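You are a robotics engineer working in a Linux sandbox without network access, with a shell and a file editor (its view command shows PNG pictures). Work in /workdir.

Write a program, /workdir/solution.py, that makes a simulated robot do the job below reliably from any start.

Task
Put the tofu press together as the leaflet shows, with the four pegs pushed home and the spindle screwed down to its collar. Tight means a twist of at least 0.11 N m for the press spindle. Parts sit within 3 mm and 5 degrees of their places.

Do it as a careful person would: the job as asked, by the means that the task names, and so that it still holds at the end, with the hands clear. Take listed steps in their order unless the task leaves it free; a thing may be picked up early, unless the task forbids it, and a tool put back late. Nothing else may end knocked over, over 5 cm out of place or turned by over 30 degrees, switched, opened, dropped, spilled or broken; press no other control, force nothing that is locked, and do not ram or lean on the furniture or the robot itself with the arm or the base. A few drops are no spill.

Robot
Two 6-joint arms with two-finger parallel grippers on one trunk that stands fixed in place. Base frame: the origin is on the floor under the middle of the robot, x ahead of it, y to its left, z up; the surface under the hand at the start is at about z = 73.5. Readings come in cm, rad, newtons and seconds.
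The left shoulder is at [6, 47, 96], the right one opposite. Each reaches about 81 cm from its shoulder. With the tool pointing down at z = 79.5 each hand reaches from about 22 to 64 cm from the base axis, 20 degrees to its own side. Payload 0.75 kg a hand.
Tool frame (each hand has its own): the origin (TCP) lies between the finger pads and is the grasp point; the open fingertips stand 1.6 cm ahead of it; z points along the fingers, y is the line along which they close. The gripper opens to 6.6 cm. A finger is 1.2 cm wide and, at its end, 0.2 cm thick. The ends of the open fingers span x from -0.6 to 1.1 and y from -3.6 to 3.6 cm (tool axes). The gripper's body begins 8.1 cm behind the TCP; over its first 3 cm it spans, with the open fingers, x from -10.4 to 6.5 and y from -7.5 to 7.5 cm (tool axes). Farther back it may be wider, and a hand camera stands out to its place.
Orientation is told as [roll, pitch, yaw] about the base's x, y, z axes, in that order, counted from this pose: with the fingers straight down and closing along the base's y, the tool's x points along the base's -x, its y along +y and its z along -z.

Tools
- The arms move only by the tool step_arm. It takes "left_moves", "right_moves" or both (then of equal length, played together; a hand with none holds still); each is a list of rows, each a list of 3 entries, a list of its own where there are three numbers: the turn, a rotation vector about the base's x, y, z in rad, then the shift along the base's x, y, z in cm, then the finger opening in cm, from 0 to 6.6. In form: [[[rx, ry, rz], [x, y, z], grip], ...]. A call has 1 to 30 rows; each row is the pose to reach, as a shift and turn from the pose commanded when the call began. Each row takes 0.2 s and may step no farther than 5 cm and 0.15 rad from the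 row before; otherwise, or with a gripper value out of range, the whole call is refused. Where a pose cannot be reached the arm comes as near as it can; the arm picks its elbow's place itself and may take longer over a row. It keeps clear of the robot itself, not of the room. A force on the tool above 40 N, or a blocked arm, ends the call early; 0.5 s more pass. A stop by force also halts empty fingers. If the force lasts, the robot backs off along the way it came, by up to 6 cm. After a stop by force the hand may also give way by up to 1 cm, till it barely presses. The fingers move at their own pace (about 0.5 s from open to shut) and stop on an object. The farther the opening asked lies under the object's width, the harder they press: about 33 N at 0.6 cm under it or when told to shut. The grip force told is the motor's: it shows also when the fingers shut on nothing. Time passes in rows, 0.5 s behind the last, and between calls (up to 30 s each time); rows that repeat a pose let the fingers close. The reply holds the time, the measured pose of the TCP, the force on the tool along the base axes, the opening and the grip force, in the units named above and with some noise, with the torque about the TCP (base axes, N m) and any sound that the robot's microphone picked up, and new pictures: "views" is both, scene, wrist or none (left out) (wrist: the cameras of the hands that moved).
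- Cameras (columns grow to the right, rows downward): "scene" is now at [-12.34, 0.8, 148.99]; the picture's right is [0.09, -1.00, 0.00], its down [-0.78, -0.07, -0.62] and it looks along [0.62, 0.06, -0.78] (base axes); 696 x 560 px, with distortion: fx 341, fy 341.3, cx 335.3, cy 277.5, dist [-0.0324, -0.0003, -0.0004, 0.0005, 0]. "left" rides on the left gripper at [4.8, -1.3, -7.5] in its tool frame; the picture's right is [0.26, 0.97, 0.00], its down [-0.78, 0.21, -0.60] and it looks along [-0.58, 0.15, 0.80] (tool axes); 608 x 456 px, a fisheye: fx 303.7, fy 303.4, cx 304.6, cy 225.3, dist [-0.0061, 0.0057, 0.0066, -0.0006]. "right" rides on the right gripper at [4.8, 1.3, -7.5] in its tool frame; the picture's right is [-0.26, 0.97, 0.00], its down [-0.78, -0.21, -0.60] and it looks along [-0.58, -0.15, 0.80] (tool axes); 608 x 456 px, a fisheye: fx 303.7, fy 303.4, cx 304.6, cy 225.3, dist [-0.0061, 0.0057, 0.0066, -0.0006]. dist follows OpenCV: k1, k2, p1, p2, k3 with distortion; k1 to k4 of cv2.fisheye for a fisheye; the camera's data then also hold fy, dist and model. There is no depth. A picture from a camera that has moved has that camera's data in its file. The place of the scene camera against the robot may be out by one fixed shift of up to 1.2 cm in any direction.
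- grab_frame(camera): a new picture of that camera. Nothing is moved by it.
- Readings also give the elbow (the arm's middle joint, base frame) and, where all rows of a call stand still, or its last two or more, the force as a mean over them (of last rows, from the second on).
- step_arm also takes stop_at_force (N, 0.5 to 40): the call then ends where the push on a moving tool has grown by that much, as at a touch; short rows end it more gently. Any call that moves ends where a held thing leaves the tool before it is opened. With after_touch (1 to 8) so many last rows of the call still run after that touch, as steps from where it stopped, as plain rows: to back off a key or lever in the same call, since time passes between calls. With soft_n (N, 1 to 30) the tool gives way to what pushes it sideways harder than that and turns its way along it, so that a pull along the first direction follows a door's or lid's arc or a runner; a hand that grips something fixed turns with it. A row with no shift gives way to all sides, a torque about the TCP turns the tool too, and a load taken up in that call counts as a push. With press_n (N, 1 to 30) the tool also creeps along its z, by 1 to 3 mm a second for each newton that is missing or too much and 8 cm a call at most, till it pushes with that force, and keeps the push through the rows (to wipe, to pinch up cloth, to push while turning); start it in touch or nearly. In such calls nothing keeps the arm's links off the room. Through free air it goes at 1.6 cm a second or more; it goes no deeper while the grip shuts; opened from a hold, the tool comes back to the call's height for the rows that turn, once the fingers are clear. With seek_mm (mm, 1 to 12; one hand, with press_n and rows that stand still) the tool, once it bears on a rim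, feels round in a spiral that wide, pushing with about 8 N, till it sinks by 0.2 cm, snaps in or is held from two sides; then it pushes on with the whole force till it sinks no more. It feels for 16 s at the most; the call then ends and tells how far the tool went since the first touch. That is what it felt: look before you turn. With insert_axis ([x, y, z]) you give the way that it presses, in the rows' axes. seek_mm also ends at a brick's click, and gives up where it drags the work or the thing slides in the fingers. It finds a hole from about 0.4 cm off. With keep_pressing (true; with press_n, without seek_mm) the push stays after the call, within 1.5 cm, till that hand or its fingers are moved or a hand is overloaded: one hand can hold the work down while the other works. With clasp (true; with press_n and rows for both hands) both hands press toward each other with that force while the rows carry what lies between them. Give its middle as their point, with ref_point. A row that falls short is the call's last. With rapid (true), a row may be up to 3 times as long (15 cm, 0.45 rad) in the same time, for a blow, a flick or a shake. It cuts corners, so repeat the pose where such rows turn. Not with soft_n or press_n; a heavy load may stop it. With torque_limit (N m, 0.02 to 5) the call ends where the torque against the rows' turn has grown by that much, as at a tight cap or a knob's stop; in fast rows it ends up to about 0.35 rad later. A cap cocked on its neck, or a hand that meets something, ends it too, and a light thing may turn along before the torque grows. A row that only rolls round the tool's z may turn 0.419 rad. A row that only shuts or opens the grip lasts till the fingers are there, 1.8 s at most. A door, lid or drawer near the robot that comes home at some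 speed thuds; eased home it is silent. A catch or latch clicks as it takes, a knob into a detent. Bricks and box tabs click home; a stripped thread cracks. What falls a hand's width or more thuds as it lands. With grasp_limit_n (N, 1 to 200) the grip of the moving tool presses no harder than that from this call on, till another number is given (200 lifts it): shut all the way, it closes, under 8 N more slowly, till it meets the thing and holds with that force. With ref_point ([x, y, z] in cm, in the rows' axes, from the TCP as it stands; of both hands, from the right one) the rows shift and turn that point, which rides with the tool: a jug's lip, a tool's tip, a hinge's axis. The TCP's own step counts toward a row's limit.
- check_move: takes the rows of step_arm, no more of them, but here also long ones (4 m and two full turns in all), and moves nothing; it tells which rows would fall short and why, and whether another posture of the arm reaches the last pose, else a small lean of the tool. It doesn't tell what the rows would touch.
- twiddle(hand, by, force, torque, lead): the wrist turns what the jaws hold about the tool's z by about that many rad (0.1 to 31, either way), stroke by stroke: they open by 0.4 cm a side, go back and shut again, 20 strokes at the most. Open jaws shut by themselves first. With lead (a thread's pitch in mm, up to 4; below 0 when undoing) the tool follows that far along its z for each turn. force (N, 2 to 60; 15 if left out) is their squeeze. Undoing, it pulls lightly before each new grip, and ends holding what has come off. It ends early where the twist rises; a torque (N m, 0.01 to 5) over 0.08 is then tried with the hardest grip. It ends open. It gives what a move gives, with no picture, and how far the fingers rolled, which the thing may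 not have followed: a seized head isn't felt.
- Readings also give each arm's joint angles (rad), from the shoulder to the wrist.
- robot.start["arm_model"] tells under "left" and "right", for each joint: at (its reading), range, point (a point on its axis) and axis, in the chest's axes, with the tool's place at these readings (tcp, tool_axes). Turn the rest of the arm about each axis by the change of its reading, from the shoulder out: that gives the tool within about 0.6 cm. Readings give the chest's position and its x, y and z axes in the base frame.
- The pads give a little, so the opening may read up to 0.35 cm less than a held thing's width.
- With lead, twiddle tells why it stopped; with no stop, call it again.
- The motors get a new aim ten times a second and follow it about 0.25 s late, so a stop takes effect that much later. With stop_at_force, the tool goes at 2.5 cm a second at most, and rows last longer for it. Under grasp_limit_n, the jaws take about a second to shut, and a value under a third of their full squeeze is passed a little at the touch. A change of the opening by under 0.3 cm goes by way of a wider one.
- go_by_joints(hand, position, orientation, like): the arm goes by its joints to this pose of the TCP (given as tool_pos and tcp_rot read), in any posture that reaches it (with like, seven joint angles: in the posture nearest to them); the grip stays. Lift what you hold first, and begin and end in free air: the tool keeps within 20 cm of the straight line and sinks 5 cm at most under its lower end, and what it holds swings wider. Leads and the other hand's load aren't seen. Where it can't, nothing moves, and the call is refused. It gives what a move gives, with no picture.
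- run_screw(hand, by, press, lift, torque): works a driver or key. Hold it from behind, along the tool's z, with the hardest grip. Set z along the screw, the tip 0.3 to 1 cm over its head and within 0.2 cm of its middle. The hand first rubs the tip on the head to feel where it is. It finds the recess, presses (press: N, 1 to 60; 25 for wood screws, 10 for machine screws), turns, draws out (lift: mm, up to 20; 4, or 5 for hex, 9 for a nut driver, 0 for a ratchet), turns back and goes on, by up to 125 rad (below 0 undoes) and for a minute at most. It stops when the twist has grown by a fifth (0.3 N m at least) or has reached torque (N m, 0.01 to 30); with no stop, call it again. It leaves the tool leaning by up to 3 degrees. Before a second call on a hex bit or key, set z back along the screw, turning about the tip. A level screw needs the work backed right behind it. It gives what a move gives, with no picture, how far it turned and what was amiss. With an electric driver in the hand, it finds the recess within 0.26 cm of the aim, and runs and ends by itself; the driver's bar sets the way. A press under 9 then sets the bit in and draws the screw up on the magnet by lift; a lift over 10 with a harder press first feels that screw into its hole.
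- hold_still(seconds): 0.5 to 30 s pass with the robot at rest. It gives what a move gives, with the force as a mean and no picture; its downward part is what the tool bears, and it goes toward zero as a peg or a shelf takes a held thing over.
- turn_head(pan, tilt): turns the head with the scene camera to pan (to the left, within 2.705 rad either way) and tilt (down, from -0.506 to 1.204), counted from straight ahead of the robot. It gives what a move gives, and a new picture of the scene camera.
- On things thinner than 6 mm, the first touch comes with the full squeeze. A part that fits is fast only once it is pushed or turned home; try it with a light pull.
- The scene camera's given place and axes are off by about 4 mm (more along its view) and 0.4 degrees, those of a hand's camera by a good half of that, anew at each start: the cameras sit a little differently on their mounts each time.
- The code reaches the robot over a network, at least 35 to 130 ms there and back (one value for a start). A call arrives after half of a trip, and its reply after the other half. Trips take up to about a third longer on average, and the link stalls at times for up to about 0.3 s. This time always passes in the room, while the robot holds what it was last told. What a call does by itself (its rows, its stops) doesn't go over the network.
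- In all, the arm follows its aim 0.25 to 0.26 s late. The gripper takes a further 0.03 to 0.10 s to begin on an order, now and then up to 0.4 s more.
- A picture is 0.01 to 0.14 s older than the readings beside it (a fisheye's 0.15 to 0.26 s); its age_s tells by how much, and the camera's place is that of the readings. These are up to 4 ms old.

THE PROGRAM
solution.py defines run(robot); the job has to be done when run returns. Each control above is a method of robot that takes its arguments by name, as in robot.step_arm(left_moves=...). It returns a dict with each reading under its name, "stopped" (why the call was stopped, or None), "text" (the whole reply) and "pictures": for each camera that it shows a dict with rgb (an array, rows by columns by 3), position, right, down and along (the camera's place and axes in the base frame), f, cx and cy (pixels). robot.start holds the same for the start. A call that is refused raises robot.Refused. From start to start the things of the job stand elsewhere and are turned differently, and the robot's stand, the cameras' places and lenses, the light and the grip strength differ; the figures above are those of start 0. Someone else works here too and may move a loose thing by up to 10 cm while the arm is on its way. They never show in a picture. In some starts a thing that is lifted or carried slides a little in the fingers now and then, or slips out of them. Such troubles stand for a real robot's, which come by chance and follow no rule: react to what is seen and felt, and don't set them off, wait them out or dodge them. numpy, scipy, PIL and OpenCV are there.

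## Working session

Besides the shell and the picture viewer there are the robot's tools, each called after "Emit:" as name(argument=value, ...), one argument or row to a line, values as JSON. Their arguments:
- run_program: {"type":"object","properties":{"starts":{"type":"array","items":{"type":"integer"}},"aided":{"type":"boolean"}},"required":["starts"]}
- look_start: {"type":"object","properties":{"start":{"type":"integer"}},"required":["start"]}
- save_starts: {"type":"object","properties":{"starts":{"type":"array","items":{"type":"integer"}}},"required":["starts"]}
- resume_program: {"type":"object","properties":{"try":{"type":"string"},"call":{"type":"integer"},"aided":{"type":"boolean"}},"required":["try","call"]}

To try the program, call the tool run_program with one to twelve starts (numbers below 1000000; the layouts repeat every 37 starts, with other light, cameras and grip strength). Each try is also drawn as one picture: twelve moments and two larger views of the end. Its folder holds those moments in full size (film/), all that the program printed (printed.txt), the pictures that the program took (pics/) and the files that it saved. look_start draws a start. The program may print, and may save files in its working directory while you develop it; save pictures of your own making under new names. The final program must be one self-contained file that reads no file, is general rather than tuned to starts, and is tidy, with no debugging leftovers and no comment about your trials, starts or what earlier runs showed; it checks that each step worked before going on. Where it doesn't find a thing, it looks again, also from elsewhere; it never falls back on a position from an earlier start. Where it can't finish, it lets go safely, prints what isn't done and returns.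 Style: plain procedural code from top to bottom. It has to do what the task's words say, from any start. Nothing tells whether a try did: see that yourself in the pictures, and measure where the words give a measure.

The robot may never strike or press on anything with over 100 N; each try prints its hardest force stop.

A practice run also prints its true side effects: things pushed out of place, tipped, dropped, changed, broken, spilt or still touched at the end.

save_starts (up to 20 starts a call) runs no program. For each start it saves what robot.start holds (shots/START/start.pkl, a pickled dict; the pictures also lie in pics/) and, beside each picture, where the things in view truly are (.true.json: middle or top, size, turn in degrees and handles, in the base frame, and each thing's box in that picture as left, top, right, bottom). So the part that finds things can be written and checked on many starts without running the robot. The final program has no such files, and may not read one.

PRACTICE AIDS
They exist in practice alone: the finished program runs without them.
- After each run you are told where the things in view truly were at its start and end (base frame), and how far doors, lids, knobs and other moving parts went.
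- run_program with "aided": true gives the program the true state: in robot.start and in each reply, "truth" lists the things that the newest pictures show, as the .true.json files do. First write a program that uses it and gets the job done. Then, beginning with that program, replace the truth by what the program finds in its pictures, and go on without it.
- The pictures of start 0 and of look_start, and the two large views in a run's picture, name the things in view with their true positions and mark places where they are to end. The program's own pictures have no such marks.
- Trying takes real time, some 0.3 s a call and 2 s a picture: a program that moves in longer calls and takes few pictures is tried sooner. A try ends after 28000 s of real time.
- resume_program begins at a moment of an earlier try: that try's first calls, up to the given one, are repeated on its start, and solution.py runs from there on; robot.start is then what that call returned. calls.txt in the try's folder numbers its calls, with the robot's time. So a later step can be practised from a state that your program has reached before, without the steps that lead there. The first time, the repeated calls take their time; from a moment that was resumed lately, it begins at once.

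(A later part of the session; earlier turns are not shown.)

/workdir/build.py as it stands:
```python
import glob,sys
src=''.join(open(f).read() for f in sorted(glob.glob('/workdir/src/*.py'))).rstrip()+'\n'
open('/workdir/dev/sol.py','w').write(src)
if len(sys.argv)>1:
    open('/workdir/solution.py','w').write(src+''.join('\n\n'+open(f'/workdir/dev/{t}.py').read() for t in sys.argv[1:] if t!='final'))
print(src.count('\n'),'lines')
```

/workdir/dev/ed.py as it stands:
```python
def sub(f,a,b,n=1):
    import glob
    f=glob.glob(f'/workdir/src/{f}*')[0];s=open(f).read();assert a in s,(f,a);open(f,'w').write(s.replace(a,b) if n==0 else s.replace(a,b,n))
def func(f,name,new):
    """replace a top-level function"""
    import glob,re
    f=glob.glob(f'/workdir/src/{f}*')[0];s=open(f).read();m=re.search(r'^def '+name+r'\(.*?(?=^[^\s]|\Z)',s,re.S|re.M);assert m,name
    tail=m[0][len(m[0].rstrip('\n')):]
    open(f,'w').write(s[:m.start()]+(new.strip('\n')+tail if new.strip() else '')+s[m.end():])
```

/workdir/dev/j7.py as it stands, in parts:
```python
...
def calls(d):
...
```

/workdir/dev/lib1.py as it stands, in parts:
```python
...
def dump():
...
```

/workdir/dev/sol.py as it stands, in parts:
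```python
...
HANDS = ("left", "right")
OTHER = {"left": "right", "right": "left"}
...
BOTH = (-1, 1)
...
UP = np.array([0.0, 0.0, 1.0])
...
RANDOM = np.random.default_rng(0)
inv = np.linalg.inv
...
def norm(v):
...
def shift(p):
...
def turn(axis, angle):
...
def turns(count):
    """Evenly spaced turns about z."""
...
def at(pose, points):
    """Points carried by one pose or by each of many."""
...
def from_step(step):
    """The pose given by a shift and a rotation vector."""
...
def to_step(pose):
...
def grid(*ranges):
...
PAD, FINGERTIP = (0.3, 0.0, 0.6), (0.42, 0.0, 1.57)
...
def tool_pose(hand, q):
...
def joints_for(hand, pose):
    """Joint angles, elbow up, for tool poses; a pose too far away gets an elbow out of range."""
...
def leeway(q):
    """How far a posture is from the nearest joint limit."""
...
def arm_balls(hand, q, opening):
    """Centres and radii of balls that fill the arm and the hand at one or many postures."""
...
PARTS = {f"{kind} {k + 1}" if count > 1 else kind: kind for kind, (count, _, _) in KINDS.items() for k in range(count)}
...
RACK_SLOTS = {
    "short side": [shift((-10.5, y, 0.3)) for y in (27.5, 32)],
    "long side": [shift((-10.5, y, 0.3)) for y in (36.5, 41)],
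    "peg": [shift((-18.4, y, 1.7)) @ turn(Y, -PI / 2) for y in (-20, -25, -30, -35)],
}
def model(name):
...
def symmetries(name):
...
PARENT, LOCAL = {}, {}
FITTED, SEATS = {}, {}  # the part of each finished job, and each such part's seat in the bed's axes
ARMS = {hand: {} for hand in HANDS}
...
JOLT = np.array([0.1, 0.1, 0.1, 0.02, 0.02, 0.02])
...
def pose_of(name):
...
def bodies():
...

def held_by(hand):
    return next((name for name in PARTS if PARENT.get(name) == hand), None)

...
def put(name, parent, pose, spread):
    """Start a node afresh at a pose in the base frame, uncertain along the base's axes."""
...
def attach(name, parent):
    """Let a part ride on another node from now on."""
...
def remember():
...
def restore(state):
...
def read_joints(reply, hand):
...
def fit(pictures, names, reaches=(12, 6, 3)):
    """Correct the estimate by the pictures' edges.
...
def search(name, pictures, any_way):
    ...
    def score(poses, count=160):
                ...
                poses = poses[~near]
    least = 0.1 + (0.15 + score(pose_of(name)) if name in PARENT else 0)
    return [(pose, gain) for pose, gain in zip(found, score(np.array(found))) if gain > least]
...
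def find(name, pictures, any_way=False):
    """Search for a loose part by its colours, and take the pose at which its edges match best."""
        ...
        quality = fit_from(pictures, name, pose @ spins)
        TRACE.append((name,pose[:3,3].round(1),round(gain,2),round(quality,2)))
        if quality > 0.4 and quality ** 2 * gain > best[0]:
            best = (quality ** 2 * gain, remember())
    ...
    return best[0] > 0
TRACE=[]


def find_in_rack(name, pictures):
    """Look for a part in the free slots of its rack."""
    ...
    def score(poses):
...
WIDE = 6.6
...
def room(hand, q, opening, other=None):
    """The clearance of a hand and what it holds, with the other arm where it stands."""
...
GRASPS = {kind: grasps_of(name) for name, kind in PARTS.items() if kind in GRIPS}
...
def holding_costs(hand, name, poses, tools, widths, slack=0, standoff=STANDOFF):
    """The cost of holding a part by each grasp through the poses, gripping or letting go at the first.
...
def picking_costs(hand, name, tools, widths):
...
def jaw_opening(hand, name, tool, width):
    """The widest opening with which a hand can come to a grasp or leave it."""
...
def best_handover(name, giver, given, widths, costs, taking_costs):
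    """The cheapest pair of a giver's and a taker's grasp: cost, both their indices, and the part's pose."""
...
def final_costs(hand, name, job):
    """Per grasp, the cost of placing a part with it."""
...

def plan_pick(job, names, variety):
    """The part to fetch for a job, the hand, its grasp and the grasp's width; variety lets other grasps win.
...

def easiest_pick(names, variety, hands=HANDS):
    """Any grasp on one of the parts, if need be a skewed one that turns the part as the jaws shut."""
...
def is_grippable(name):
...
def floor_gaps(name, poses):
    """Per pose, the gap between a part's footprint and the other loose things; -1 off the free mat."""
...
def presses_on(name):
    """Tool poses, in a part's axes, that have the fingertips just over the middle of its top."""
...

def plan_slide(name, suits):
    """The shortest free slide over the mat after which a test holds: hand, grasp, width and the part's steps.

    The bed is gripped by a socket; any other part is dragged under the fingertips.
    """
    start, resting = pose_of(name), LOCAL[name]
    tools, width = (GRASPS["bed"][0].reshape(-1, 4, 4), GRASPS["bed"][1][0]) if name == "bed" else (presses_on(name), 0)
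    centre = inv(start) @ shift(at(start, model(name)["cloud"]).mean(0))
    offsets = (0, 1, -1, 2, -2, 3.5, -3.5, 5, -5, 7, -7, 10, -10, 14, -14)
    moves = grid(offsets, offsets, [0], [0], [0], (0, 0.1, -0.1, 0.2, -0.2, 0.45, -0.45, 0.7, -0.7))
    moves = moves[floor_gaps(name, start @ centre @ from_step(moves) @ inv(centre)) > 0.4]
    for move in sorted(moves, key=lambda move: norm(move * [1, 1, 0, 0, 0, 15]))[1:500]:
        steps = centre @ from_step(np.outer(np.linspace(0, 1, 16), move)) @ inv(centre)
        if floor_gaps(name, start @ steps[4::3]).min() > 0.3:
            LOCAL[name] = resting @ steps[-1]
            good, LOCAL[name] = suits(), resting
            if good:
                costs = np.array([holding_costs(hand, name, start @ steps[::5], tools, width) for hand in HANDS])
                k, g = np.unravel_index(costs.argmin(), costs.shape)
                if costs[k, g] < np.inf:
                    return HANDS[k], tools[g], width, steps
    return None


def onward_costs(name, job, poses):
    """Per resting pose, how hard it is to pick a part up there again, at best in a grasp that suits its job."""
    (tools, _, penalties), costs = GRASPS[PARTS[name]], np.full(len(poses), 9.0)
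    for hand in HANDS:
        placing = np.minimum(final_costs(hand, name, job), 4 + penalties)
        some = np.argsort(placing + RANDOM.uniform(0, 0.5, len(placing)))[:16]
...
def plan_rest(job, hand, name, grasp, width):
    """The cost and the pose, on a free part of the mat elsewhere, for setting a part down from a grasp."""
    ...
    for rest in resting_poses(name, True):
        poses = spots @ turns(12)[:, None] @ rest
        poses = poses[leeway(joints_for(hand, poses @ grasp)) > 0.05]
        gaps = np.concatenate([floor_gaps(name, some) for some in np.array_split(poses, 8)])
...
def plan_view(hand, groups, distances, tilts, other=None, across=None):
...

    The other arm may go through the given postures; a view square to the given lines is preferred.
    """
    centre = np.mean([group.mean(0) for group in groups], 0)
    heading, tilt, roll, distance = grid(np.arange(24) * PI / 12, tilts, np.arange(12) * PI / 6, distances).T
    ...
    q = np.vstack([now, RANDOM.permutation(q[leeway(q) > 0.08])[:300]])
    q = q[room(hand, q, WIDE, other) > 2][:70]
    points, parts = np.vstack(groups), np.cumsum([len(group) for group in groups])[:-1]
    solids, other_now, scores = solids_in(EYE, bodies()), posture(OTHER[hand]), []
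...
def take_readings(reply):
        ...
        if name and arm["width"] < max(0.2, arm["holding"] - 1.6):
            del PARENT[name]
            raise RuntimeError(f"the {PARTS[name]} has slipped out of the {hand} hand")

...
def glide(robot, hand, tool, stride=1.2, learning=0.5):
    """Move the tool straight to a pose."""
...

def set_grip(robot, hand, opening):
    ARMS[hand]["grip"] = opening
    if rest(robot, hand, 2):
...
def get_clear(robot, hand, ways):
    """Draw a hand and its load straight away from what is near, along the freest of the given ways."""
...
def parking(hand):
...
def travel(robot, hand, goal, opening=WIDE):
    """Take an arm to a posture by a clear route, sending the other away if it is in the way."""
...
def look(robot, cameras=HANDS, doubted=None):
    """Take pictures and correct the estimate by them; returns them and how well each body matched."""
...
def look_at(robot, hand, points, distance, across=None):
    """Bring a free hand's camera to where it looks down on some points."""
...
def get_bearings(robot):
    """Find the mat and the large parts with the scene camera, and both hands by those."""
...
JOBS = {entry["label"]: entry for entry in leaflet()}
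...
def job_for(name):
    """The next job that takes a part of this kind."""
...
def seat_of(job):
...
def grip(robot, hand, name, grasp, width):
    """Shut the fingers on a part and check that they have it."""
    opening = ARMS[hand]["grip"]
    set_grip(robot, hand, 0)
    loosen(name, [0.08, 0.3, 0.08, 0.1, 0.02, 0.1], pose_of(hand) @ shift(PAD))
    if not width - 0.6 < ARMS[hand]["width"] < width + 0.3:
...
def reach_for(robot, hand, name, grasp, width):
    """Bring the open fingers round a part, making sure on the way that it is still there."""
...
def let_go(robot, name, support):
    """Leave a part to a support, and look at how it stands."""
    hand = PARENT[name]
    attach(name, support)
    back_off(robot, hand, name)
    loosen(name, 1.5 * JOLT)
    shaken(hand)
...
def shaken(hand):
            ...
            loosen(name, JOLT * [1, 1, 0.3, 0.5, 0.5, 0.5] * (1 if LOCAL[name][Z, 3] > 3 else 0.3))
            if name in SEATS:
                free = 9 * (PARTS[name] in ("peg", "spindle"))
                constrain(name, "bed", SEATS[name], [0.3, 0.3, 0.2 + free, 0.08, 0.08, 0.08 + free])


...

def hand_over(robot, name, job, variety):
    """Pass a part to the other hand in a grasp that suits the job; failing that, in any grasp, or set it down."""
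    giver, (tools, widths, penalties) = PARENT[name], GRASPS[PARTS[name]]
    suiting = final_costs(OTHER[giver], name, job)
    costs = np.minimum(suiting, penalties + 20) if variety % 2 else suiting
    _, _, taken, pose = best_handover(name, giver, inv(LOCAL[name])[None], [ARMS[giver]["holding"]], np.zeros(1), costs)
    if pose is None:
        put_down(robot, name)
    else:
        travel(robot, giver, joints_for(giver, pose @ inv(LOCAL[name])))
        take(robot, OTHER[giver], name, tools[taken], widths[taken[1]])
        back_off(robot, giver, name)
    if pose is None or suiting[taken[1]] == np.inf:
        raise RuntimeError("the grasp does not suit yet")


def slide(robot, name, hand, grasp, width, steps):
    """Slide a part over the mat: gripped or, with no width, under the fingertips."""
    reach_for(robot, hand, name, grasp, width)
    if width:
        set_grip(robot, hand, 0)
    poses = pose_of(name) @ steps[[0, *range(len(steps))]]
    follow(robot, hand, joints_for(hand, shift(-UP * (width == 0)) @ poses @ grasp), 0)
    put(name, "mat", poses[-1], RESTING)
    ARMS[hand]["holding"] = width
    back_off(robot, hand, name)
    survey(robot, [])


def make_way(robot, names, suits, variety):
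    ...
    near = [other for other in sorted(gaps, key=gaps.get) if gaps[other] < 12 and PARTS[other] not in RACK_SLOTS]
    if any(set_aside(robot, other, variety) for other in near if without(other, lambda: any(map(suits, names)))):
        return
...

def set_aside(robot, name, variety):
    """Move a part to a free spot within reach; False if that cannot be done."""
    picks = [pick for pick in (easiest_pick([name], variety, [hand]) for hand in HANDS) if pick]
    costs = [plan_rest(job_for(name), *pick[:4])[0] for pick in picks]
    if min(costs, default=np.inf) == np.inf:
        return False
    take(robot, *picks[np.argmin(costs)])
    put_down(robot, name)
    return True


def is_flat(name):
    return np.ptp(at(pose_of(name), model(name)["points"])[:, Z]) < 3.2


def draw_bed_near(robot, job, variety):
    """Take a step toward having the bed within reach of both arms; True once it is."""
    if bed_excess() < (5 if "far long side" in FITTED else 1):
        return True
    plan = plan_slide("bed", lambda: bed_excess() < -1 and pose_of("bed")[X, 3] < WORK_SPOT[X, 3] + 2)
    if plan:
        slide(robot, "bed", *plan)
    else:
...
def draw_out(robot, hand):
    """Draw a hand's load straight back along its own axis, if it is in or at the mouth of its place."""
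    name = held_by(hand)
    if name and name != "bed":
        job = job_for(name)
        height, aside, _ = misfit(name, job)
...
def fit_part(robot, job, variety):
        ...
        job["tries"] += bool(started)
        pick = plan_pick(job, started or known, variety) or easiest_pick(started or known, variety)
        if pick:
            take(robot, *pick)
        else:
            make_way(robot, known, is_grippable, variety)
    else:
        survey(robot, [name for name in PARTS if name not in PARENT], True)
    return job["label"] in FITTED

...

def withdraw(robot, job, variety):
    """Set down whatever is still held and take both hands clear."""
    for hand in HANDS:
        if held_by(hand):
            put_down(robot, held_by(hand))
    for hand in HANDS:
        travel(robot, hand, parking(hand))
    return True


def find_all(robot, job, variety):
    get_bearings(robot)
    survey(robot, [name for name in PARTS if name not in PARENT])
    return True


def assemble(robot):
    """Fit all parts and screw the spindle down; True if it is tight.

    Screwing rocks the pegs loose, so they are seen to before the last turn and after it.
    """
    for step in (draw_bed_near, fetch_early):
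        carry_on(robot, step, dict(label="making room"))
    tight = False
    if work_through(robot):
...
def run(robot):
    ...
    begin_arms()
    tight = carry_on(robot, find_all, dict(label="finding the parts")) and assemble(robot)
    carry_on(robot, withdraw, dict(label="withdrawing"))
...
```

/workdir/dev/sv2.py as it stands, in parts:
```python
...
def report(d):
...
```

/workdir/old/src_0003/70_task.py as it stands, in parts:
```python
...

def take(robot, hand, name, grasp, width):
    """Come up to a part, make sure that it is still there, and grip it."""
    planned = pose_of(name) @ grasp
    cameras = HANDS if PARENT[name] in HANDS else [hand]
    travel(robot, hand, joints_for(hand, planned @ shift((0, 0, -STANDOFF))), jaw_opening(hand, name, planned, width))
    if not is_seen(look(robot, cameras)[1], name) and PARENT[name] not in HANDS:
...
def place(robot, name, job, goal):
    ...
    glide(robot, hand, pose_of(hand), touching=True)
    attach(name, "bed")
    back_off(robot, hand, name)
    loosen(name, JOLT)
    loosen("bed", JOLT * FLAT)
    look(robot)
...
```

```bash
cd /workdir/dev; W=190 ./lg 011_start66 200 400 'GRIP|PRINT|JOB|SLID|put_down'; W=190 ./lg 011_start63 400 700 'GRIP|PRINT|JOB|SLID|put_down'; W=190 ./lg 011_start41 0 700 'GRIP|PRINT|JOB|SLID|put_down'
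```

```text
 204 296.8 JOB fit_part lower left peg
 213 311.4 GRIP right peg 4 w 0.65 0.8 at [0.6 -0. 3.1] z [-1. 0. 0.] tilt 0 off [-0.07 -0. -0.09 0. -0. -0.]
 228 336.7 GRIP left peg 4 w 1.44 1.6 at [-0.4 0.23 6.64] z [0.81 -0.47 -0.34] tilt 54 off [-0.12 0. -0.01 -0. -0. -0.]
 272 375.2 JOB fit_part lower right peg
 281 395.0 GRIP right peg 3 w 0.38 0.8 at [0.6 0. 3.1] z [-1. 0. -0.] tilt 0 off [0.08 0. -0.06 -0. 0. 0.]
 282 396.2 PRINT lower right peg: there is no room to set the peg down
 296 420.4 GRIP left peg 3 w 1.42 1.6 at [-0.52 0.14 5.4] z [0.95 -0.25 0.17] tilt 87 off [0.08 0. -0.06 -0. 0. 0.]
 298 423.5 PRINT lower right peg: the grasp does not suit yet
 298 423.5 PRINT lower right peg: there is no room to set the peg down
 312 450.0 GRIP right peg 3 w 0.62 0.8 at [0.46 -0. 0.71] z [-0.94 0. 0.34] tilt 111 off [0.07 -0. 0.05 0. 0. -0.]
 314 452.4 PRINT lower right peg: the grasp does not suit yet
 317 456.7 PRINT lower right peg: there is no room to set the peg down
 331 478.4 GRIP left peg 3 w 1.44 1.6 at [-0.58 0.16 5.5] z [0.97 -0.26 -0.] tilt 55 off [0.01 0. 0.04 -0. 0.01 0.]
 333 481.3 PRINT lower right peg: the grasp does not suit yet
 333 481.3 PRINT lower right peg: there is no room to set the peg down
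 345 496.5 GRIP right peg 3 w 0.62 0.8 at [0.52 0.14 0.8] z [-0.95 -0.25 0.17] tilt 95 off [0.2 0. 0.05 0. 0.01 -0.]
 347 498.9 PRINT lower right peg: the grasp does not suit yet
 347 498.9 JOB withdraw withdrawing
 347 498.9 PRINT withdrawing: there is no room to set the peg down
 347 498.9 PRINT withdrawing: there is no room to set the peg down
 347 498.9 PRINT withdrawing: there is no room to set the peg down
 347 498.9 PRINT withdrawing: there is no room to set the peg down
 347 498.9 PRINT withdrawing: there is no room to set the peg down
 347 498.9 PRINT withdrawing: there is no room to set the peg down
 347 498.9 PRINT withdrawing: there is no room to set the peg down
 347 498.9 PRINT withdrawing: there is no room to set the peg down
 347 498.9 PRINT Not done: lower right peg,left slat,right slat,far long side,near long side,left short side,right short side,lid,block,beam,upper left peg,upper right peg,spindle,screwing t
 405 504.2 GRIP left slat 1 w 4.49 4.6 at [-0. -3.35 1.66] z [0. 0.77 -0.64] tilt 22 off [0.03 0. 0.2 -0. 0. 0.]
 437 550.2 JOB fit_part right slat
 466 604.7 SLID slat 2 right [3.49 0.37 0.01 0. -0. -0.1] [67.07 -35.41 74.72] 169.0
 477 618.4 GRIP right slat 2 w 4.49 4.6 at [-0. 3.19 1.96] z [0. -0.34 -0.94] tilt 19 off [0.01 -0. -0.01 0. 0. -0.]
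 479 624.1 PRINT right slat: row 1 steps farther than a row can; nothing moved
 480 626.9 PRINT right slat: row 1 steps farther than a row can; nothing moved
 481 629.2 PRINT right slat: row 1 steps farther than a row can; nothing moved
 487 644.4 PRINT right slat: the right arm was stopped: stopped in row 5 (right hand): the arm was blocked; the commanded pose is now the measured one
 558 690.9 PRINT right slat: the left arm was stopped: stopped in row 16 (left hand): the force on the tool passed its limit at 40 N (the readings are from after the stop); the commanded pos
 560 693.0 PRINT right slat: the left arm was stopped: stopped in row 2 (left hand): the force on the tool passed its limit at 40 N (the readings are from after the stop); the commanded pose
 562 696.9 PRINT right slat: the left arm was stopped: stopped in row 12 (left hand): the force on the tool passed its limit at 40 N (the readings are from after the stop); the commanded pos
 563 698.0 PRINT right slat: the right arm was stopped: stopped in row 2 (left hand): the force on the tool passed its limit at 40 N (the readings are from after the stop); the commanded pos
 563 698.0 JOB withdraw withdrawing
 564 700.5 PRINT withdrawing: row 1 steps farther than a row can; nothing moved
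 565 703.0 put_down.travel r n28 e[-0.44 36.92 8.12] F[1.7,2.9,0.1] w4.49
 568 705.0 put_down.settle r n4 e[-0.44 36.92 11.15] F[1.2,1.6,1.5] w4.49
 569 705.8 put_down.settle r n4 e[-0.44 36.92 11.15] F[1.6,1.7,1.2] w4.49
 570 706.6 put_down.settle r n4 e[-0.44 36.92 11.15] F[1.7,1.3,0.3] w4.49
 571 707.4 put_down.settle r n4 e[-0.44 36.92 11.15] F[1.3,1.8,0.5] w4.49
 572 708.2 PRINT withdrawing: row 1 steps farther than a row can; nothing moved
 573 710.7 put_down.travel r n27 e[-0.45 36.92 8.15] F[0.9,0.9,-0.7] w4.49
 576 712.8 put_down.settle r n4 e[-0.45 36.92 11.13] F[0.8,1.3,0.8] w4.49
 577 713.6 put_down.settle r n4 e[-0.45 36.92 11.13] F[1.0,1.5,0.8] w4.49
 578 714.4 put_down.settle r n4 e[-0.45 36.92 11.13] F[0.2,0.2,0.7] w4.49
 579 715.1 put_down.settle r n4 e[-0.44 36.91 11.13] F[0.6,0.4,-0.5] w4.49
 580 715.9 PRINT withdrawing: row 1 steps farther than a row can; nothing moved
 581 718.4 put_down.travel r n29 e[-0.44 36.91 8.13] F[1.2,1.7,-0.2] w4.49
 584 720.6 put_down.settle r n4 e[-0.45 36.92 11.13] F[0.7,0.1,0.2] w4.49
 585 721.3 put_down.settle r n4 e[-0.45 36.92 11.12] F[0.5,0.2,0.3] w4.49
 586 722.1 put_down.settle r n4 e[-0.45 36.92 11.12] F[0.3,0.5,0.3] w4.49
 587 722.9 put_down.settle r n4 e[-0.45 36.92 11.12] F[0.9,1.1,-0.7] w4.49
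 588 723.7 PRINT withdrawing: row 1 steps farther than a row can; nothing moved
 589 726.3 put_down.travel r n29 e[-0.45 36.92 8.12] F[0.5,1.1,1.1] w4.49
 592 728.4 put_down.settle r n4 e[-0.45 36.91 11.12] F[0.4,0.3,0.0] w4.49
 593 729.2 put_down.settle r n4 e[-0.45 36.92 11.11] F[1.0,0.4,0.0] w4.49
 594 729.9 put_down.settle r n4 e[-0.45 36.92 11.11] F[0.3,1.1,0.7] w4.49
 595 730.7 put_down.settle r n4 e[-0.45 36.92 11.11] F[0.9,1.3,0.6] w4.49
 596 731.5 PRINT withdrawing: row 1 steps farther than a row can; nothing moved
 597 734.1 put_down.travel r n28 e[-0.46 36.92 8.11] F[0.4,0.3,0.3] w4.49
 600 736.4 put_down.settle r n4 e[-0.45 36.92 11.11] F[0.4,0.7,-0.5] w4.49
 601 737.1 put_down.settle r n4 e[-0.45 36.92 11.11] F[-0.1,0.5,0.7] w4.49
 602 737.9 put_down.settle r n4 e[-0.45 36.92 11.11] F[-0.4,1.0,-0.2] w4.49
 603 738.7 put_down.settle r n4 e[-0.45 36.92 11.1] F[0.0,0.0,0.3] w4.49
 604 739.5 PRINT withdrawing: row 1 steps farther than a row can; nothing moved
 605 742.4 PRINT withdrawing: row 1 steps farther than a row can; nothing moved
 606 744.9 put_down.travel r n28 e[-0.45 36.92 8.1] F[0.5,0.1,-0.2] w4.49
 609 747.1 put_down.settle r n4 e[-0.44 36.91 11.1] F[0.0,0.1,-0.7] w4.49
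 610 747.8 put_down.settle r n4 e[-0.44 36.91 11.1] F[-0.1,0.5,0.8] w4.49
 611 748.6 put_down.settle r n4 e[-0.44 36.91 11.1] F[-0.6,-0.5,-0.2] w4.49
 612 749.4 put_down.settle r n4 e[-0.44 36.91 11.09] F[-0.3,-0.5,-0.9] w4.49
 613 750.2 PRINT withdrawing: row 1 steps farther than a row can; nothing moved
 613 750.2 PRINT Not done: right slat,far long side,near long side,left short side,right short side,lid,block,beam,upper left peg,upper right peg,spindle,screwing the spindle down
 0 0.0 JOB find_all finding the parts
 26 47.5 JOB draw_bed_near making room
 35 73.7 GRIP left lid w 2.77 2.8 at [-0.19 -0. 4.74] z [-0.17 0. -0.98] tilt 10 off [0.21 -0. 0.01 0. 0.01 -0.]
 37 83.5 put_down.travel l n30 e[-0.41 0.25 0.12] F[1.5,-0.6,2.5] w2.77
 40 86.1 put_down.settle l n4 e[-0.06 -0.03 0.05] F[1.4,0.3,1.5] w2.77
 41 87.5 put_down.glide l n4 e[0.01 -0.01 0.29] F[0.4,-1.2,8.4] w2.77
 74 147.2 SLID bed left [0.99 10. 0. -0. 0. 0.] [51.26 4.16 74.67] 96.0
 74 147.2 JOB fetch_early making room
 74 147.2 JOB fit_part left upright
 84 167.9 GRIP right upright 1 w 1.94 2.0 at [0.67 -0. 8.54] z [-0.87 0. -0.5] tilt 60 off [-0.01 0. -0.15 -0. -0. 0.]
 98 192.2 GRIP left upright 1 w 1.94 2.0 at [-0.27 0. 15.62] z [0.77 -0. -0.64] tilt 44 off [0. 0. -0. 0. -0. -0.]
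 133 224.5 JOB fit_part right upright
 143 238.4 GRIP right spindle w 4.07 4.3 at [-0.32 -0.18 8.16] z [0.75 0.43 -0.5] tilt 59 off [-0.06 0. -0.08 0. -0. 0.]
 145 245.7 put_down.travel r n22 e[0.41 0.31 -0.04] F[2.4,-0.4,2.0] w4.07
 148 248.3 put_down.settle r n4 e[-0.12 0.33 0.04] F[2.3,0.8,3.1] w4.07
 149 249.7 put_down.settle r n4 e[0.25 -0.12 0.28] F[2.3,1.3,2.6] w4.07
 150 251.3 put_down.glide r n5 e[-0. -0.15 0.42] F[2.4,0.4,5.1] w4.07
 155 255.3 PRINT right upright: the upright is out of reach
 157 258.1 PRINT right upright: the upright is out of reach
 158 259.3 PRINT right upright: the upright is out of reach
 159 260.5 PRINT right upright: the upright is out of reach
 159 260.5 PRINT right upright: the upright is out of reach
 159 260.5 PRINT right upright: the upright is out of reach
 159 260.5 PRINT right upright: the upright is out of reach
 159 260.5 PRINT right upright: the upright is out of reach
 159 260.5 JOB withdraw withdrawing
 161 271.2 PRINT Not done: right upright,lower left peg,lower right peg,left slat,right slat,far long side,near long side,left short side,right short side,lid,block,beam,upper left peg,upper
```

```bash
cd /workdir/dev; W=260 ./lg 011_start63 474 492; python - <<'E'
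from dv import *
from j7 import calls
for c in calls('011_start63'):
    if 476<=c['n']<=483 and c['k']=='step_arm':
        k=[k for k in c['kw'] if 'moves' in k][0]
        print(c['n'],k,len(c['kw'][k]),'cmd',c['arms']['right']['command'],'read after',read_joints(c['r'],'right'),c['r']['right_joint angles'])
E
```

```text
 474 615.0 LOOK r 0.1s slat 2:159/0.85 bed [-9.15 0.77 96.25] 
 475 616.3 reach_for.glide r n3 e[0.09 -0.14 0.27] F[-19.1,-1.8,3.2] w5.68
 476 617.2 reach_for.glide r n1 e[0.04 -0.02 -0.] F[-6.9,-0.6,2.3] w5.68
 477 618.4 GRIP right slat 2 w 4.49 4.6 at [-0. 3.19 1.96] z [0. -0.34 -0.94] tilt 19 off [0.01 -0. -0.01 0. 0. -0.]
 478 619.5 get_clear.glide r n3 e[-0.1 -0.03 -0.67] F[2.8,0.8,-6.6] w4.49
 479 624.1 TEXT right hand out of reach,approached as far as the arm can: row 10 (row 10: the arm is stretched; short by 2.3 cm and 0.122 rad)
 479 624.1 PRINT right slat: row 1 steps farther than a row can; nothing moved
 479 624.1 Traceback (most recent call last):
 480 626.9 TEXT right hand out of reach,approached as far as the arm can: row 5 (row 5: the arm is stretched; short by 2.4 cm and 0.122 rad)
 480 626.9 PRINT right slat: row 1 steps farther than a row can; nothing moved
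 480 626.9 Traceback (most recent call last):
 481 629.2 TEXT right hand out of reach,approached as far as the arm can: row 6 (row 6: the arm is stretched; short by 0.9 cm and 0.07 rad)
 481 629.2 PRINT right slat: row 1 steps farther than a row can; nothing moved
 481 629.2 Traceback (most recent call last):
 482 636.3 fit_part.travel r n30 e[-1.19 -0.39 6.62] F[4.4,5.5,3.7] mis[-0.27 1.48 9.91][6.9 0.5 -0.]
 483 640.5 watch.travel l n17 e[-0.45 0.66 -0.44] F[13.3,-6.2,-0.6] mis[-0.26 1.5 9.86][6.9 0.5 0.1]
 486 641.3 REGAIN slat 2 True
 486 641.3 LOOK lr 0.9s bed:473/0.78 slat 1:222/0.78 slat 2:304/0.80 bed [-9.15 0.77 96.27] mis[-0.44 1.79 9.81][7.2 0.4 0.1]
 487 644.4 TEXT stopped in row 5 (right hand): the arm was blocked; the commanded pose is now the measured one
 487 644.4 PRINT right slat: the right arm was stopped: stopped in row 5 (right hand): the arm was blocked; the commanded pose is now the measured one
 488 645.3 TEXT right hand out of reach,approached as far as the arm can: row 1 (row 1: joint 2,3 at its end (1 is at the shoulder); short by 2.7 cm and 0.087 rad)
 488 645.3 fit_part.travel r n4 e[-1.5 -0.57 6.52] F[-0.9,-2.0,-1.4] mis[-0.4 1.83 9.77][7.4 0.4 0.1]
 491 646.3 REGAIN slat 2 True
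 491 646.3 LOOK lr 0.9s bed:477/0.78 slat 1:223/0.78 slat 2:311/0.79 bed [-9.15 0.77 96.27] mis[-0.41 1.84 9.76][7.3 0.4 0.2]
 492 648.0 TEXT right hand out of reach,approached as far as the arm can: row 1 (row 1: joint 2,3 at its end (1 is at the shoulder); short by 3.9 cm and 0.07 rad)
 492 648.0 line_up.settle r n4 e[-1.5 -0.58 8.05] F[-0.6,-1.2,-0.3] mis[-0.41 1.84 9.75][7.3 0.4 0.2]
476 right_moves 1 cmd [0.031 1.144 0.66  0.358 1.212 1.755] read after [0.021 1.181 0.603 0.376 1.262 1.747] [0.021, 1.182, 0.0, 0.602, 0.377, 1.26, 1.745]
477 right_moves 2 cmd [0.032 1.146 0.668 0.355 1.21  1.75 ] read after [0.022 1.178 0.609 0.375 1.255 1.747] [0.021, 1.182, 0.0, 0.602, 0.375, 1.258, 1.745]
478 right_moves 3 cmd [0.032 1.146 0.668 0.355 1.21  1.75 ] read after [0.022 1.156 0.574 0.367 1.323 1.767] [0.021, 1.157, 0.0, 0.571, 0.368, 1.323, 1.766]
479 right_moves 30 cmd [0.027 1.085 0.637 0.349 1.271 1.776] read after [0.207 1.122 0.267 0.286 1.379 1.133] [0.206, 1.122, 0.0, 0.269, 0.286, 1.379, 1.133]
480 right_moves 30 cmd [0.207 1.122 0.267 0.286 1.379 1.133] read after [0.298 1.047 0.257 0.245 1.25  0.878] [0.298, 1.094, 0.0, 0.162, 0.241, 1.297, 0.89]
481 right_moves 30 cmd [0.298 1.047 0.257 0.245 1.25  0.878] read after [0.409 0.955 0.277 0.17  1.199 0.438] [0.41, 1.025, 0.0, 0.136, 0.166, 1.269, 0.45]
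482 right_moves 30 cmd [0.409 0.955 0.277 0.17  1.199 0.438] read after [ 0.886  1.084  0.363 -0.144  1.498 -2.327] [0.887, 1.25, 0.0, 0.031, -0.145, 1.663, -2.353]
483 left_moves 17 cmd [ 0.91   1.007  0.763 -0.268  1.09  -2.227] read after [ 0.886  1.08   0.374 -0.144  1.492 -2.328] [0.887, 1.251, 0.0, 0.031, -0.145, 1.663, -2.353]
```

```bash
cd /workdir/dev; python - <<'E'
from dv import *
from j7 import calls
for c in calls('011_start63'):
    if c['n'] in (479,480):
        T0=tool_pose('right',c['arms']['right']['command'])
        for i,(a,b,g) in enumerate(c['kw']['right_moves']):
            T=shift(T0[:3,3]+b);T[:3,:3]=Rotation.from_rotvec(a).as_matrix()@T0[:3,:3]
            if i%2==1 or 7<i<11:print(i+1,joints_for('right',T),np.round(b,1))
        print(c['r']['text'][:400])
E
grep -h "out of reach" ../runs/011*/log.txt ../runs/009*/log.txt | grep TEXT | sed 's/.*arm can//' | sed 's/row[s]* [0-9, ]*//g; s/short by.*//' | sort | uniq -c;  grep -c "TEXT.*out of reach" ../runs/011*/log.txt
```

```text
2 [0.055 1.087 0.601 0.336 1.273 1.685] [0.5 1.5 1. ]
4 [0.101 1.042 0.584 0.318 1.251 1.519] [1.3 4.2 4.3]
6 [0.148 0.998 0.567 0.3   1.229 1.354] [1.8 6.9 7.9]
8 [0.195 0.954 0.549 0.283 1.207 1.188] [ 2.   9.7 11.5]
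9 [0.218 0.932 0.541 0.274 1.196 1.105] [ 2.  11.1 13.3]
10 [0.241 0.91  0.532 0.265 1.185 1.022] [ 1.9 12.5 15.2]
11 [0.265 0.888 0.524 0.256 1.174 0.94 ] [ 1.7 13.8 17.1]
12 [0.288 0.865 0.515 0.247 1.163 0.857] [ 1.4 15.2 19. ]
14 [0.334 0.821 0.498 0.229 1.141 0.691] [ 0.5 17.8 22.9]
16 [0.381 0.777 0.48  0.211 1.119 0.525] [-0.6 20.4 26.8]
18 [0.428 0.733 0.463 0.193 1.097 0.36 ] [-2.1 22.8 30.8]
20 [0.469 0.712 0.482 0.167 1.086 0.181] [-3.4 24.7 31.5]
22 [ 0.504  0.736  0.504  0.132  1.086 -0.012] [-4.  26.4 28.8]
24 [ 0.539  0.738  0.526  0.097  1.086 -0.204] [-5.  27.9 27.7]
26 [ 0.575  0.74   0.548  0.063  1.087 -0.397] [-6.  29.3 26.5]
28 [ 0.61   0.742  0.57   0.028  1.091 -0.589] [-7.2 30.6 25.4]
30 [ 0.645  0.744  0.592 -0.007  1.091 -0.782] [-8.3 32.  24.3]
t: 624.1
left_tool_pos: [55.02, 11.49, 102.02]
left_tcp_rot: [-0.477, 0.321, 0.63]
left_force: [-6.6, 4.0, -1.4]
left_ft_torque: [-0.06, -0.01, -0.04]
left_grip_width: 6.59
left_gripper_force: 0.0
left_joint angles: [0.476, 0.735, 0.0, 0.682, 0.48, 1.419, 1.185]
left_elbow: [27.79, 35.78, 114.3]
right_tool_pos: [69.73, -27.98, 91.2]
right_tcp_rot: [0.459, 0.1, -0.904]
right_force: [-8.0, -2.5, -8.
2 [0.246 1.056 0.328 0.249 1.3   1.056] [0.3 2.  2.6]
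4 [0.306 1.018 0.345 0.219 1.218 0.901] [0.4 5.5 5.2]
6 [0.365 0.979 0.363 0.189 1.136 0.745] [0.1 9.1 7.9]
8 [0.425 0.941 0.381 0.159 1.054 0.59 ] [-0.5 12.6 10.8]
9 [0.455 0.921 0.39  0.144 1.013 0.513] [-1.  14.4 12.4]
10 [0.484 0.902 0.399 0.129 0.972 0.435] [-1.5 16.1 13.9]
11 [0.514 0.883 0.408 0.114 0.931 0.357] [-2.2 17.8 15.5]
12 [0.544 0.864 0.417 0.099 0.89  0.28 ] [-3.  19.5 17.1]
14 [0.603 0.825 0.435 0.069 0.808 0.125] [-4.8 22.8 20.4]
16 [ 0.663  0.787  0.453  0.039  0.726 -0.031] [-7.1 25.9 23.8]
18 [ 0.722  0.748  0.471  0.009  0.644 -0.186] [-9.7 28.7 27.3]
20 [ 0.76   0.763  0.493 -0.018  0.63  -0.357] [-10.9  30.8  25.4]
22 [ 0.775  0.787  0.521 -0.043  0.676 -0.544] [-11.4  31.5  21.5]
24 [ 0.79   0.812  0.548 -0.068  0.722 -0.731] [-11.9  31.9  17.7]
26 [ 0.805  0.836  0.575 -0.093  0.768 -0.918] [-12.7  32.2  13.9]
28 [ 0.82   0.86   0.602 -0.118  0.814 -1.105] [-13.6  32.2  10.2]
30 [ 0.835  0.884  0.63  -0.143  0.859 -1.292] [-14.6  32.    6.7]
t: 626.9
left_tool_pos: [55.0, 11.45, 102.0]
left_tcp_rot: [-0.477, 0.321, 0.63]
left_force: [-6.3, 2.8, -0.6]
left_ft_torque: [-0.08, -0.04, -0.05]
left_grip_width: 6.59
left_gripper_force: 0.0
left_joint angles: [0.476, 0.735, 0.0, 0.682, 0.48, 1.419, 1.185]
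left_elbow: [27.79, 35.78, 114.3]
right_tool_pos: [70.46, -22.4, 97.62]
right_tcp_rot: [0.615, -0.169, -0.641]
right_force: [-2.5, -1.0, -6
     74 : (: joint 2, 3 at its end (1 is at the shoulder); 
      4 : (: the arm is stretched; 
../runs/011_start41/log.txt:0
../runs/011_start42/log.txt:0
../runs/011_start49/log.txt:0
../runs/011_start53/log.txt:0
../runs/011_start55/log.txt:0
../runs/011_start56/log.txt:0
../runs/011_start58/log.txt:1
../runs/011_start60/log.txt:0
../runs/011_start63/log.txt:77
../runs/011_start66/log.txt:0
```

```bash
cd /workdir/dev; cat > e_tmp.py <<'E'
from ed import *
sub('45','''        TRACE.append((name,pose[:3,3].round(1),round(gain,2),round(quality,2)))
        if quality > 0.4 and''','''        if quality > 0.48 and''')
sub('45','TRACE=[]\n','')
sub('45','least = 0.1 + (0.15 + score(pose_of(name)) if name in PARENT else 0)','least = 0.3 + (max(0, score(pose_of(name))) if name in PARENT else 0)')
# survey
func('65','survey','''
def survey(robot, variety=0):
    """Look the whole mat over, from above and with both hands, and find the parts that are not known.

    Variety shifts the viewpoints.
    """
    for hand in HANDS:
        travel(robot, hand, parking(hand))
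    pictures = look(robot, ["scene"])[0]
    for hand, x, y in (("left", -10, 25), ("right", -14, -30), ("right", 8, -24), ("left", -4, 0)):
        middle = (x, y, 2) + min(variety, 3) * RANDOM.uniform(-3, 3, 3) * [1, 1, 0]
        look_at(robot, hand, at(pose_of("mat"), middle + grid(np.linspace(-14, 14, 8), np.linspace(-18, 18, 10), [0])), 36)
        pictures += look(robot, [hand])[0]
    for any_way in (False, True):
        for name in unknown_parts():
            if not find_in_rack(name, pictures):
                find(name, pictures, any_way)
    fit(pictures, bodies())
''')
sub('30','def held_by(hand):','''def unknown_parts():
    return [name for name in PARTS if name not in PARENT]


def held_by(hand):''')
sub('50','''    q = q[room(hand, q, WIDE, other) > 2][:70]
''','''    centres, radii = arm_balls(hand, q, WIDE)
    lowest = pose_of("mat")[Z, 3] + max([model(name)["points"][:, Z].max() + 3 for name in unknown_parts()], default=0)
    q = q[(room(hand, q, WIDE, other) > 2) & ((centres[..., Z] - radii).min(1) > lowest)][:70]
''')
sub('50','''    The other arm may go through the given postures; a view square to the given lines is preferred.
''','''    The other arm may go through the given postures; a view square to the given lines is preferred.
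    The hand stays higher than any part that has not been found yet.
''')
sub('70','    survey(robot, [])\n','    survey(robot)\n')
sub('70','        survey(robot, [name for name in PARTS if name not in PARENT], True)\n','''        survey(robot, variety)
        if not any(name in PARENT for name in spare):
            raise RuntimeError("it is not to be seen")
''')
func('70','find_all','''
def find_all(robot, job, variety):
    """Find the parts; while one is missing, look twice more from elsewhere."""
    if not job["tries"]:
        get_bearings(robot)
    survey(robot, 2 * job["tries"])
    job["tries"] += 1
    return not unknown_parts() or job["tries"] > 2
''')
sub('70','dict(label="finding the parts")','dict(label="finding the parts", tries=0)')
# guards
sub('60','''            del PARENT[name]
            raise RuntimeError(f"the {PARTS[name]} has slipped''','''            attach(name, "bed")
            if name not in SEATS:
                del PARENT[name]
            raise RuntimeError(f"the {PARTS[name]} has slipped''')
sub('70','''    if name and name != "bed":
        job = job_for(name)''','''    if name in SEATS:
        let_go(robot, name, "bed")
    elif name:
        job = job_for(name)''')
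sub('70','''Draw a hand's load straight back along its own axis, if it is in or at the mouth of its place.''','''Draw a hand's load straight back if it is in or at the mouth of its place; a fitted part is let go.''')
func('70','withdraw','''
def withdraw(robot, job, variety):
    """Set down whatever is still held, in the end on what lies right below, and take both hands clear."""
    for hand in HANDS:
        if held_by(hand) and variety < 3:
            put_down(robot, held_by(hand))
        elif held_by(hand):
            tools = shift(np.outer(np.arange(0, 40, 0.3), -UP)) @ pose_of(hand)
            q = joints_for(hand, tools)
            glide(robot, hand, tools[np.argmax((room(hand, q, ARMS[hand]["width"]) < 0) | (leeway(q) < -0.05))], learning=0)
            let_go(robot, held_by(hand), "mat")
    for hand in HANDS:
        travel(robot, hand, parking(hand))
    return True
''')
# skewed picks
func('50','easiest_pick','''
def easiest_pick(name, hand, variety):
    """A hand's easiest grasp on a part, its width, and that grasp as far askew as the arm needs it; None if none."""
    tools, widths, penalties = GRASPS[PARTS[name]]
    pads = inv(pose_of(name)) @ shift((pose_of(name) @ tools @ shift(PAD))[..., :3, 3])
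    least, best = np.inf, None
    for size, way in grid(np.arange(0, 0.8 if PARTS[name] == "upright" else 0.4, 0.15), BOTH)[1:]:
        skewed = pads @ turn(Z, size * way) @ inv(pads) @ tools
        costs = picking_costs(hand, name, skewed, widths + min(1.2, 4 * size)) + penalties + 6 * size
        s, g = np.unravel_index((costs + RANDOM.uniform(0, variety, costs.shape)).argmin(), costs.shape)
        if costs[s, g] < least:
            least, best = costs[s, g], (tools[s, g], widths[g], skewed[s, g])
    return best
''')
func('70','take','''
def take(robot, hand, name, grasp, width):
    reach_for(robot, hand, name, grasp, width)
    grip(robot, hand, name, grasp, width)
''')
func('70','set_aside','''
def set_aside(robot, name, variety):
    """Move a part to a free spot within reach; False if that cannot be done.

    Jaws that come askew either turn the part square as they shut or hold it by its corners.
    """
    picks = {hand: easiest_pick(name, hand, variety) for hand in HANDS}
    costs = {hand: plan_rest(job_for(name), hand, name, *pick[:2])[0] for hand, pick in picks.items() if pick}
    if min(costs.values(), default=np.inf) == np.inf:
        return False
    hand = min(costs, key=costs.get)
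    grasp, width, skewed = picks[hand]
    reach_for(robot, hand, name, skewed, width + min(1.2, 4 * norm(to_step(inv(grasp) @ skewed)[3:])))
    set_grip(robot, hand, 0)
    if ARMS[hand]["width"] < width + 0.15:
        LOCAL[name] = LOCAL[name] @ skewed @ inv(grasp)
    else:
        grasp, width = skewed, min(ARMS[hand]["width"], width + 1.5)
    grip(robot, hand, name, grasp, width)
    put_down(robot, name)
    return True
''')
sub('70','''    opening = ARMS[hand]["grip"]
    set_grip(robot, hand, 0)
''','''    set_grip(robot, hand, 0)
''')
sub('70','''        set_grip(robot, hand, opening)
        raise RuntimeError(f"the {hand} hand missed''','''        set_grip(robot, hand, jaw_opening(hand, name, pose_of(hand), max(width, ARMS[hand]["width"])))
        raise RuntimeError(f"the {hand} hand missed''')
sub('70','''        pick = plan_pick(job, started or known, variety) or easiest_pick(started or known, variety)
        if pick:
            take(robot, *pick)
        else:
            make_way''','''        pick = plan_pick(job, started or known, variety)
        if pick:
            take(robot, *pick)
        elif not any(set_aside(robot, name, variety) for name in started or known):
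            make_way''')
sub('70','''    hand = PARENT[name]
    get_clear(robot, hand, [UP])
    pose = plan_rest''','''    hand = PARENT[name]
    draw_out(robot, hand)
    get_clear(robot, hand, [UP])
    pose = plan_rest''')
# relay
sub('50','def plan_pick(job, names, variety):','''def relay_costs(hand, name, job):
    """For some of a hand's grasps, the cost of passing a part on to a grasp of the other that suits the job."""
    tools, widths, penalties = GRASPS[PARTS[name]]
    suiting, costs = final_costs(OTHER[hand], name, job), np.full(len(widths), np.inf)
    for some in np.array_split(RANDOM.permutation(len(widths)), 12):
        cost, a, _, _ = best_handover(name, hand, tools[0, some], widths[some], penalties[some], suiting)
        if a is not None:
            costs[some[a]] = cost
    return costs


def plan_pick(job, names, variety):''')
func('70','hand_over','''
def hand_over(robot, name, job, variety):
    """Pass a part to the other hand, in a grasp that suits the job or one from which it can be passed back.

    Failing both, it is passed in any grasp or set down, by turns.
    """
    giver, (tools, widths, penalties) = PARENT[name], GRASPS[PARTS[name]]

    def plan(costs):
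        return best_handover(name, giver, inv(LOCAL[name])[None], [ARMS[giver]["holding"]], np.zeros(1), costs)[2:]

    taken, pose = plan(final_costs(OTHER[giver], name, job))
    if pose is None:
        taken, pose = plan(relay_costs(OTHER[giver], name, job))
    suits = pose is not None
    if not suits and variety % 2:
        taken, pose = plan(penalties)
    if pose is None:
        put_down(robot, name)
    else:
        travel(robot, giver, joints_for(giver, pose @ inv(LOCAL[name])))
        take(robot, OTHER[giver], name, tools[taken], widths[taken[1]])
        back_off(robot, giver, name)
    if not suits:
        raise RuntimeError("the grasp does not suit yet")
''')
func('70','fetch_early','''
def is_shut_off(name):
    """Whether the press, as it stands when a part's turn comes, keeps both hands from that part."""
    state, spare = remember(), [other for other in PARTS if other != name]
    for earlier in JOBS.values():
        other = next((other for other in spare if PARTS[other] == earlier["kind"]), None)
        if other is None:
            break
        spare.remove(other)
        put(other, "bed", seat_of(earlier), JOLT)
    grippable = is_grippable(name)
    restore(state)
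    return not grippable


def fetch_early(robot, job, variety):
    """Take a step toward having a part where it can be picked up when its turn comes; True once it is."""
    name = job["label"]
    job["tries"] += 1
    if name not in PARENT or job["tries"] > 3 or not is_shut_off(name):
        return True
    if not set_aside(robot, name, variety):
        make_way(robot, [name], is_grippable, variety)
    return False
''')
sub('70','''    for step in (draw_bed_near, fetch_early):
        carry_on(robot, step, dict(label="making room"))
''','''    carry_on(robot, draw_bed_near, dict(label="making room"))
    for name in PARTS:
        if name != "bed" and PARTS[name] not in RACK_SLOTS:
            carry_on(robot, fetch_early, dict(label=name, tries=0))
''')
E
python e_tmp.py; cd ..; python build.py
```

```text
2289 lines
```

```bash
cd /workdir/dev; cat > e_tmp.py <<'E'
from ed import *
func('50','plan_slide','''
def plan_slide(name, suits):
    """The shortest free slide over the mat after which a test holds: hand, grasp, width and the part's steps.

    The bed is gripped by a socket. Any other part is dragged under the fingertips, so it turns
    only slowly and may lag behind.
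    """
    start, resting, dragged = pose_of(name), LOCAL[name], name != "bed"
    tools, width = (presses_on(name), 0) if dragged else (GRASPS["bed"][0].reshape(-1, 4, 4), GRASPS["bed"][1][0])
    centre = inv(start) @ shift(at(start, model(name)["cloud"]).mean(0))
    offsets = np.unique(np.outer(BOTH, (0, 1, 2, 3.5, 5, 7, 10, 14, 18)))
    moves = grid(offsets, offsets, [0], [0], [0], np.unique(np.outer(BOTH, (0, 0.1, 0.2, 0.45, 0.7))))
    moves = moves[norm(moves[:, :2]) >= dragged * np.maximum(5, 15 * np.abs(moves[:, 5]))]
    moves = moves[floor_gaps(name, start @ centre @ from_step(moves) @ inv(centre)) > 0.4]

    def suits_after(step):
        LOCAL[name] = resting @ step
        good, LOCAL[name] = suits(), resting
        return good

    for move in sorted(moves[moves.any(1)], key=lambda move: norm(move * [1, 1, 0, 0, 0, 15]))[:900]:
        steps = centre @ from_step(np.outer(np.linspace(0, 1, 16), move)) @ inv(centre)
        if floor_gaps(name, start @ steps[4::3]).min() > 0.3 and all(map(suits_after, steps[[15, 12][:1 + dragged]])):
            costs = np.array([holding_costs(hand, name, start @ steps[::5], tools, width) for hand in HANDS])
            k, g = np.unravel_index(costs.argmin(), costs.shape)
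            if costs[k, g] < np.inf:
                return HANDS[k], tools[g], width, steps
    return None
''')
sub('50','''        poses = spots @ turns(12)[:, None] @ rest
''','''        twins = rest @ symmetries(name)
        poses = spots @ turns(12)[:, None] @ twins[(twins @ grasp)[:, Z, Z].argmin()]
''')
E
python e_tmp.py; cd ..; python build.py; cd dev
cat > sv3.py <<'E'
from sv2 import *
SP={}
for d in runs(sys.argv[1]):
    P=survey_pics(d);t=time.time()
    for aw in (False,True):
        for n in unknown_parts(): find_in_rack(n,P) or find(n,P,aw)
    fit(P,bodies())
    sp,txt=report(d);print(txt,f'{time.time()-t:.0f}s',flush=True)
    if sp is not None: SP[int(d.split('start')[-1])%37]=sp
pickle.dump(SP,open(f'sp_{sys.argv[2]}.pkl','wb'))
E
python sv3.py '01*' a > s1.txt & python sv3.py '00*' b > s2.txt; wait; cat s1.txt s2.txt | sed 's/array//'
```

```text
2295 lines
011_start42 L5 missing [] [] spindle (([ 64.6, -26.1,  74.8]), 1.0) 7s
011_start49 L12 missing [] [] spindle (([ 45.8, -17.8,  74.8]), 1.0) 7s
011_start53 L16 missing [] [] spindle (([ 38.6, -37.1,  74.7]), 1.0) 7s
011_start55 L18 missing [] [] spindle (([66.5, -4.6, 74.8]), 1.0) 6s
011_start56 L19 missing [] [] spindle (([ 70.3, -27.1,  74.7]), 1.0) 7s
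011_start58 L21 missing [] [] spindle (([ 53. , -37. ,  74.7]), 1.0) 6s
011_start60 L23 missing [] [] spindle (([ 51.6, -35.4,  74.7]), 1.0) 6s
011_start63 L26 missing [] [] spindle (([ 71.1, -12.3,  74.8]), 1.0) 6s
011_start66 L29 missing [] [] spindle (([ 65. , -37.5,  74.7]), 1.0) 7s
012_start0 L0 missing [] [] spindle (([ 58.5, -33. ,  74.7]), 1.0) 5s
012_start1 L1 missing [] [] spindle (([ 62.8, -24.1,  74.8]), 1.0) 6s
012_start11 L11 missing [] [] spindle (([ 65.4, -37.9,  74.7]), 1.0) 6s
012_start13 L13 missing [] [] spindle (([ 60. , -40.5,  74.7]), 1.0) 6s
012_start14 L14 missing [] [] spindle (([ 59.6, -28.6,  74.7]), 1.0) 6s
012_start15 L15 missing ['peg 1'] ['peg 4:5.0/0'] spindle (([ 62.5, -39.6,  74.7]), 1.0) 7s
012_start17 L17 missing [] [] spindle (([ 66.2, -37.6,  74.7]), 1.0) 6s
012_start2 L2 missing [] [] spindle (([ 61. , -12.9,  74.8]), 1.0) 6s
012_start20 L20 missing [] [] spindle (([ 64.4, -13.2,  74.8]), 1.0) 5s
012_start22 L22 missing [] [] spindle (([ 67.5, -34.9,  74.7]), 1.0) 6s
012_start9 L9 missing [] [] spindle (([ 52.9, -34.5,  74.8]), 1.0) 6s
007_start0 L0 missing [] [] spindle (([ 58.5, -33. ,  74.8]), 1.0) 6s
007_start10 L10 missing [] [] spindle (([ 66.3, -23. ,  74.8]), 1.0) 6s
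007_start2 L2 missing [] [] spindle (([ 61. , -12.9,  74.8]), 1.0) 7s
007_start7 L7 missing [] [] spindle (([ 65.2, -35.6,  74.8]), 1.0) 7s
009_start40 L3 missing [] [] spindle (([65.8, -2.3, 74.8]), 1.0) 6s
009_start43 L6 missing [] [] spindle (([ 66.5, -22.3,  74.8]), 1.0) 6s
009_start44 L7 missing [] [] spindle (([ 65.2, -35.6,  74.8]), 1.0) 6s
009_start47 L10 missing [] [] spindle (([ 66.3, -23. ,  74.7]), 1.0) 7s
009_start77 L3 missing [] [] spindle (([65.8, -2.3, 74.8]), 1.0) 6s
009_start81 L7 missing [] [] spindle (([ 65.1, -35.6,  74.7]), 1.0) 7s
009_start82 L8 missing [] [] spindle (([ 63.4, -29.3,  74.8]), 1.0) 6s
009_start84 L10 missing [] [] spindle (([ 66.3, -23. ,  74.7]), 1.0) 6s
```

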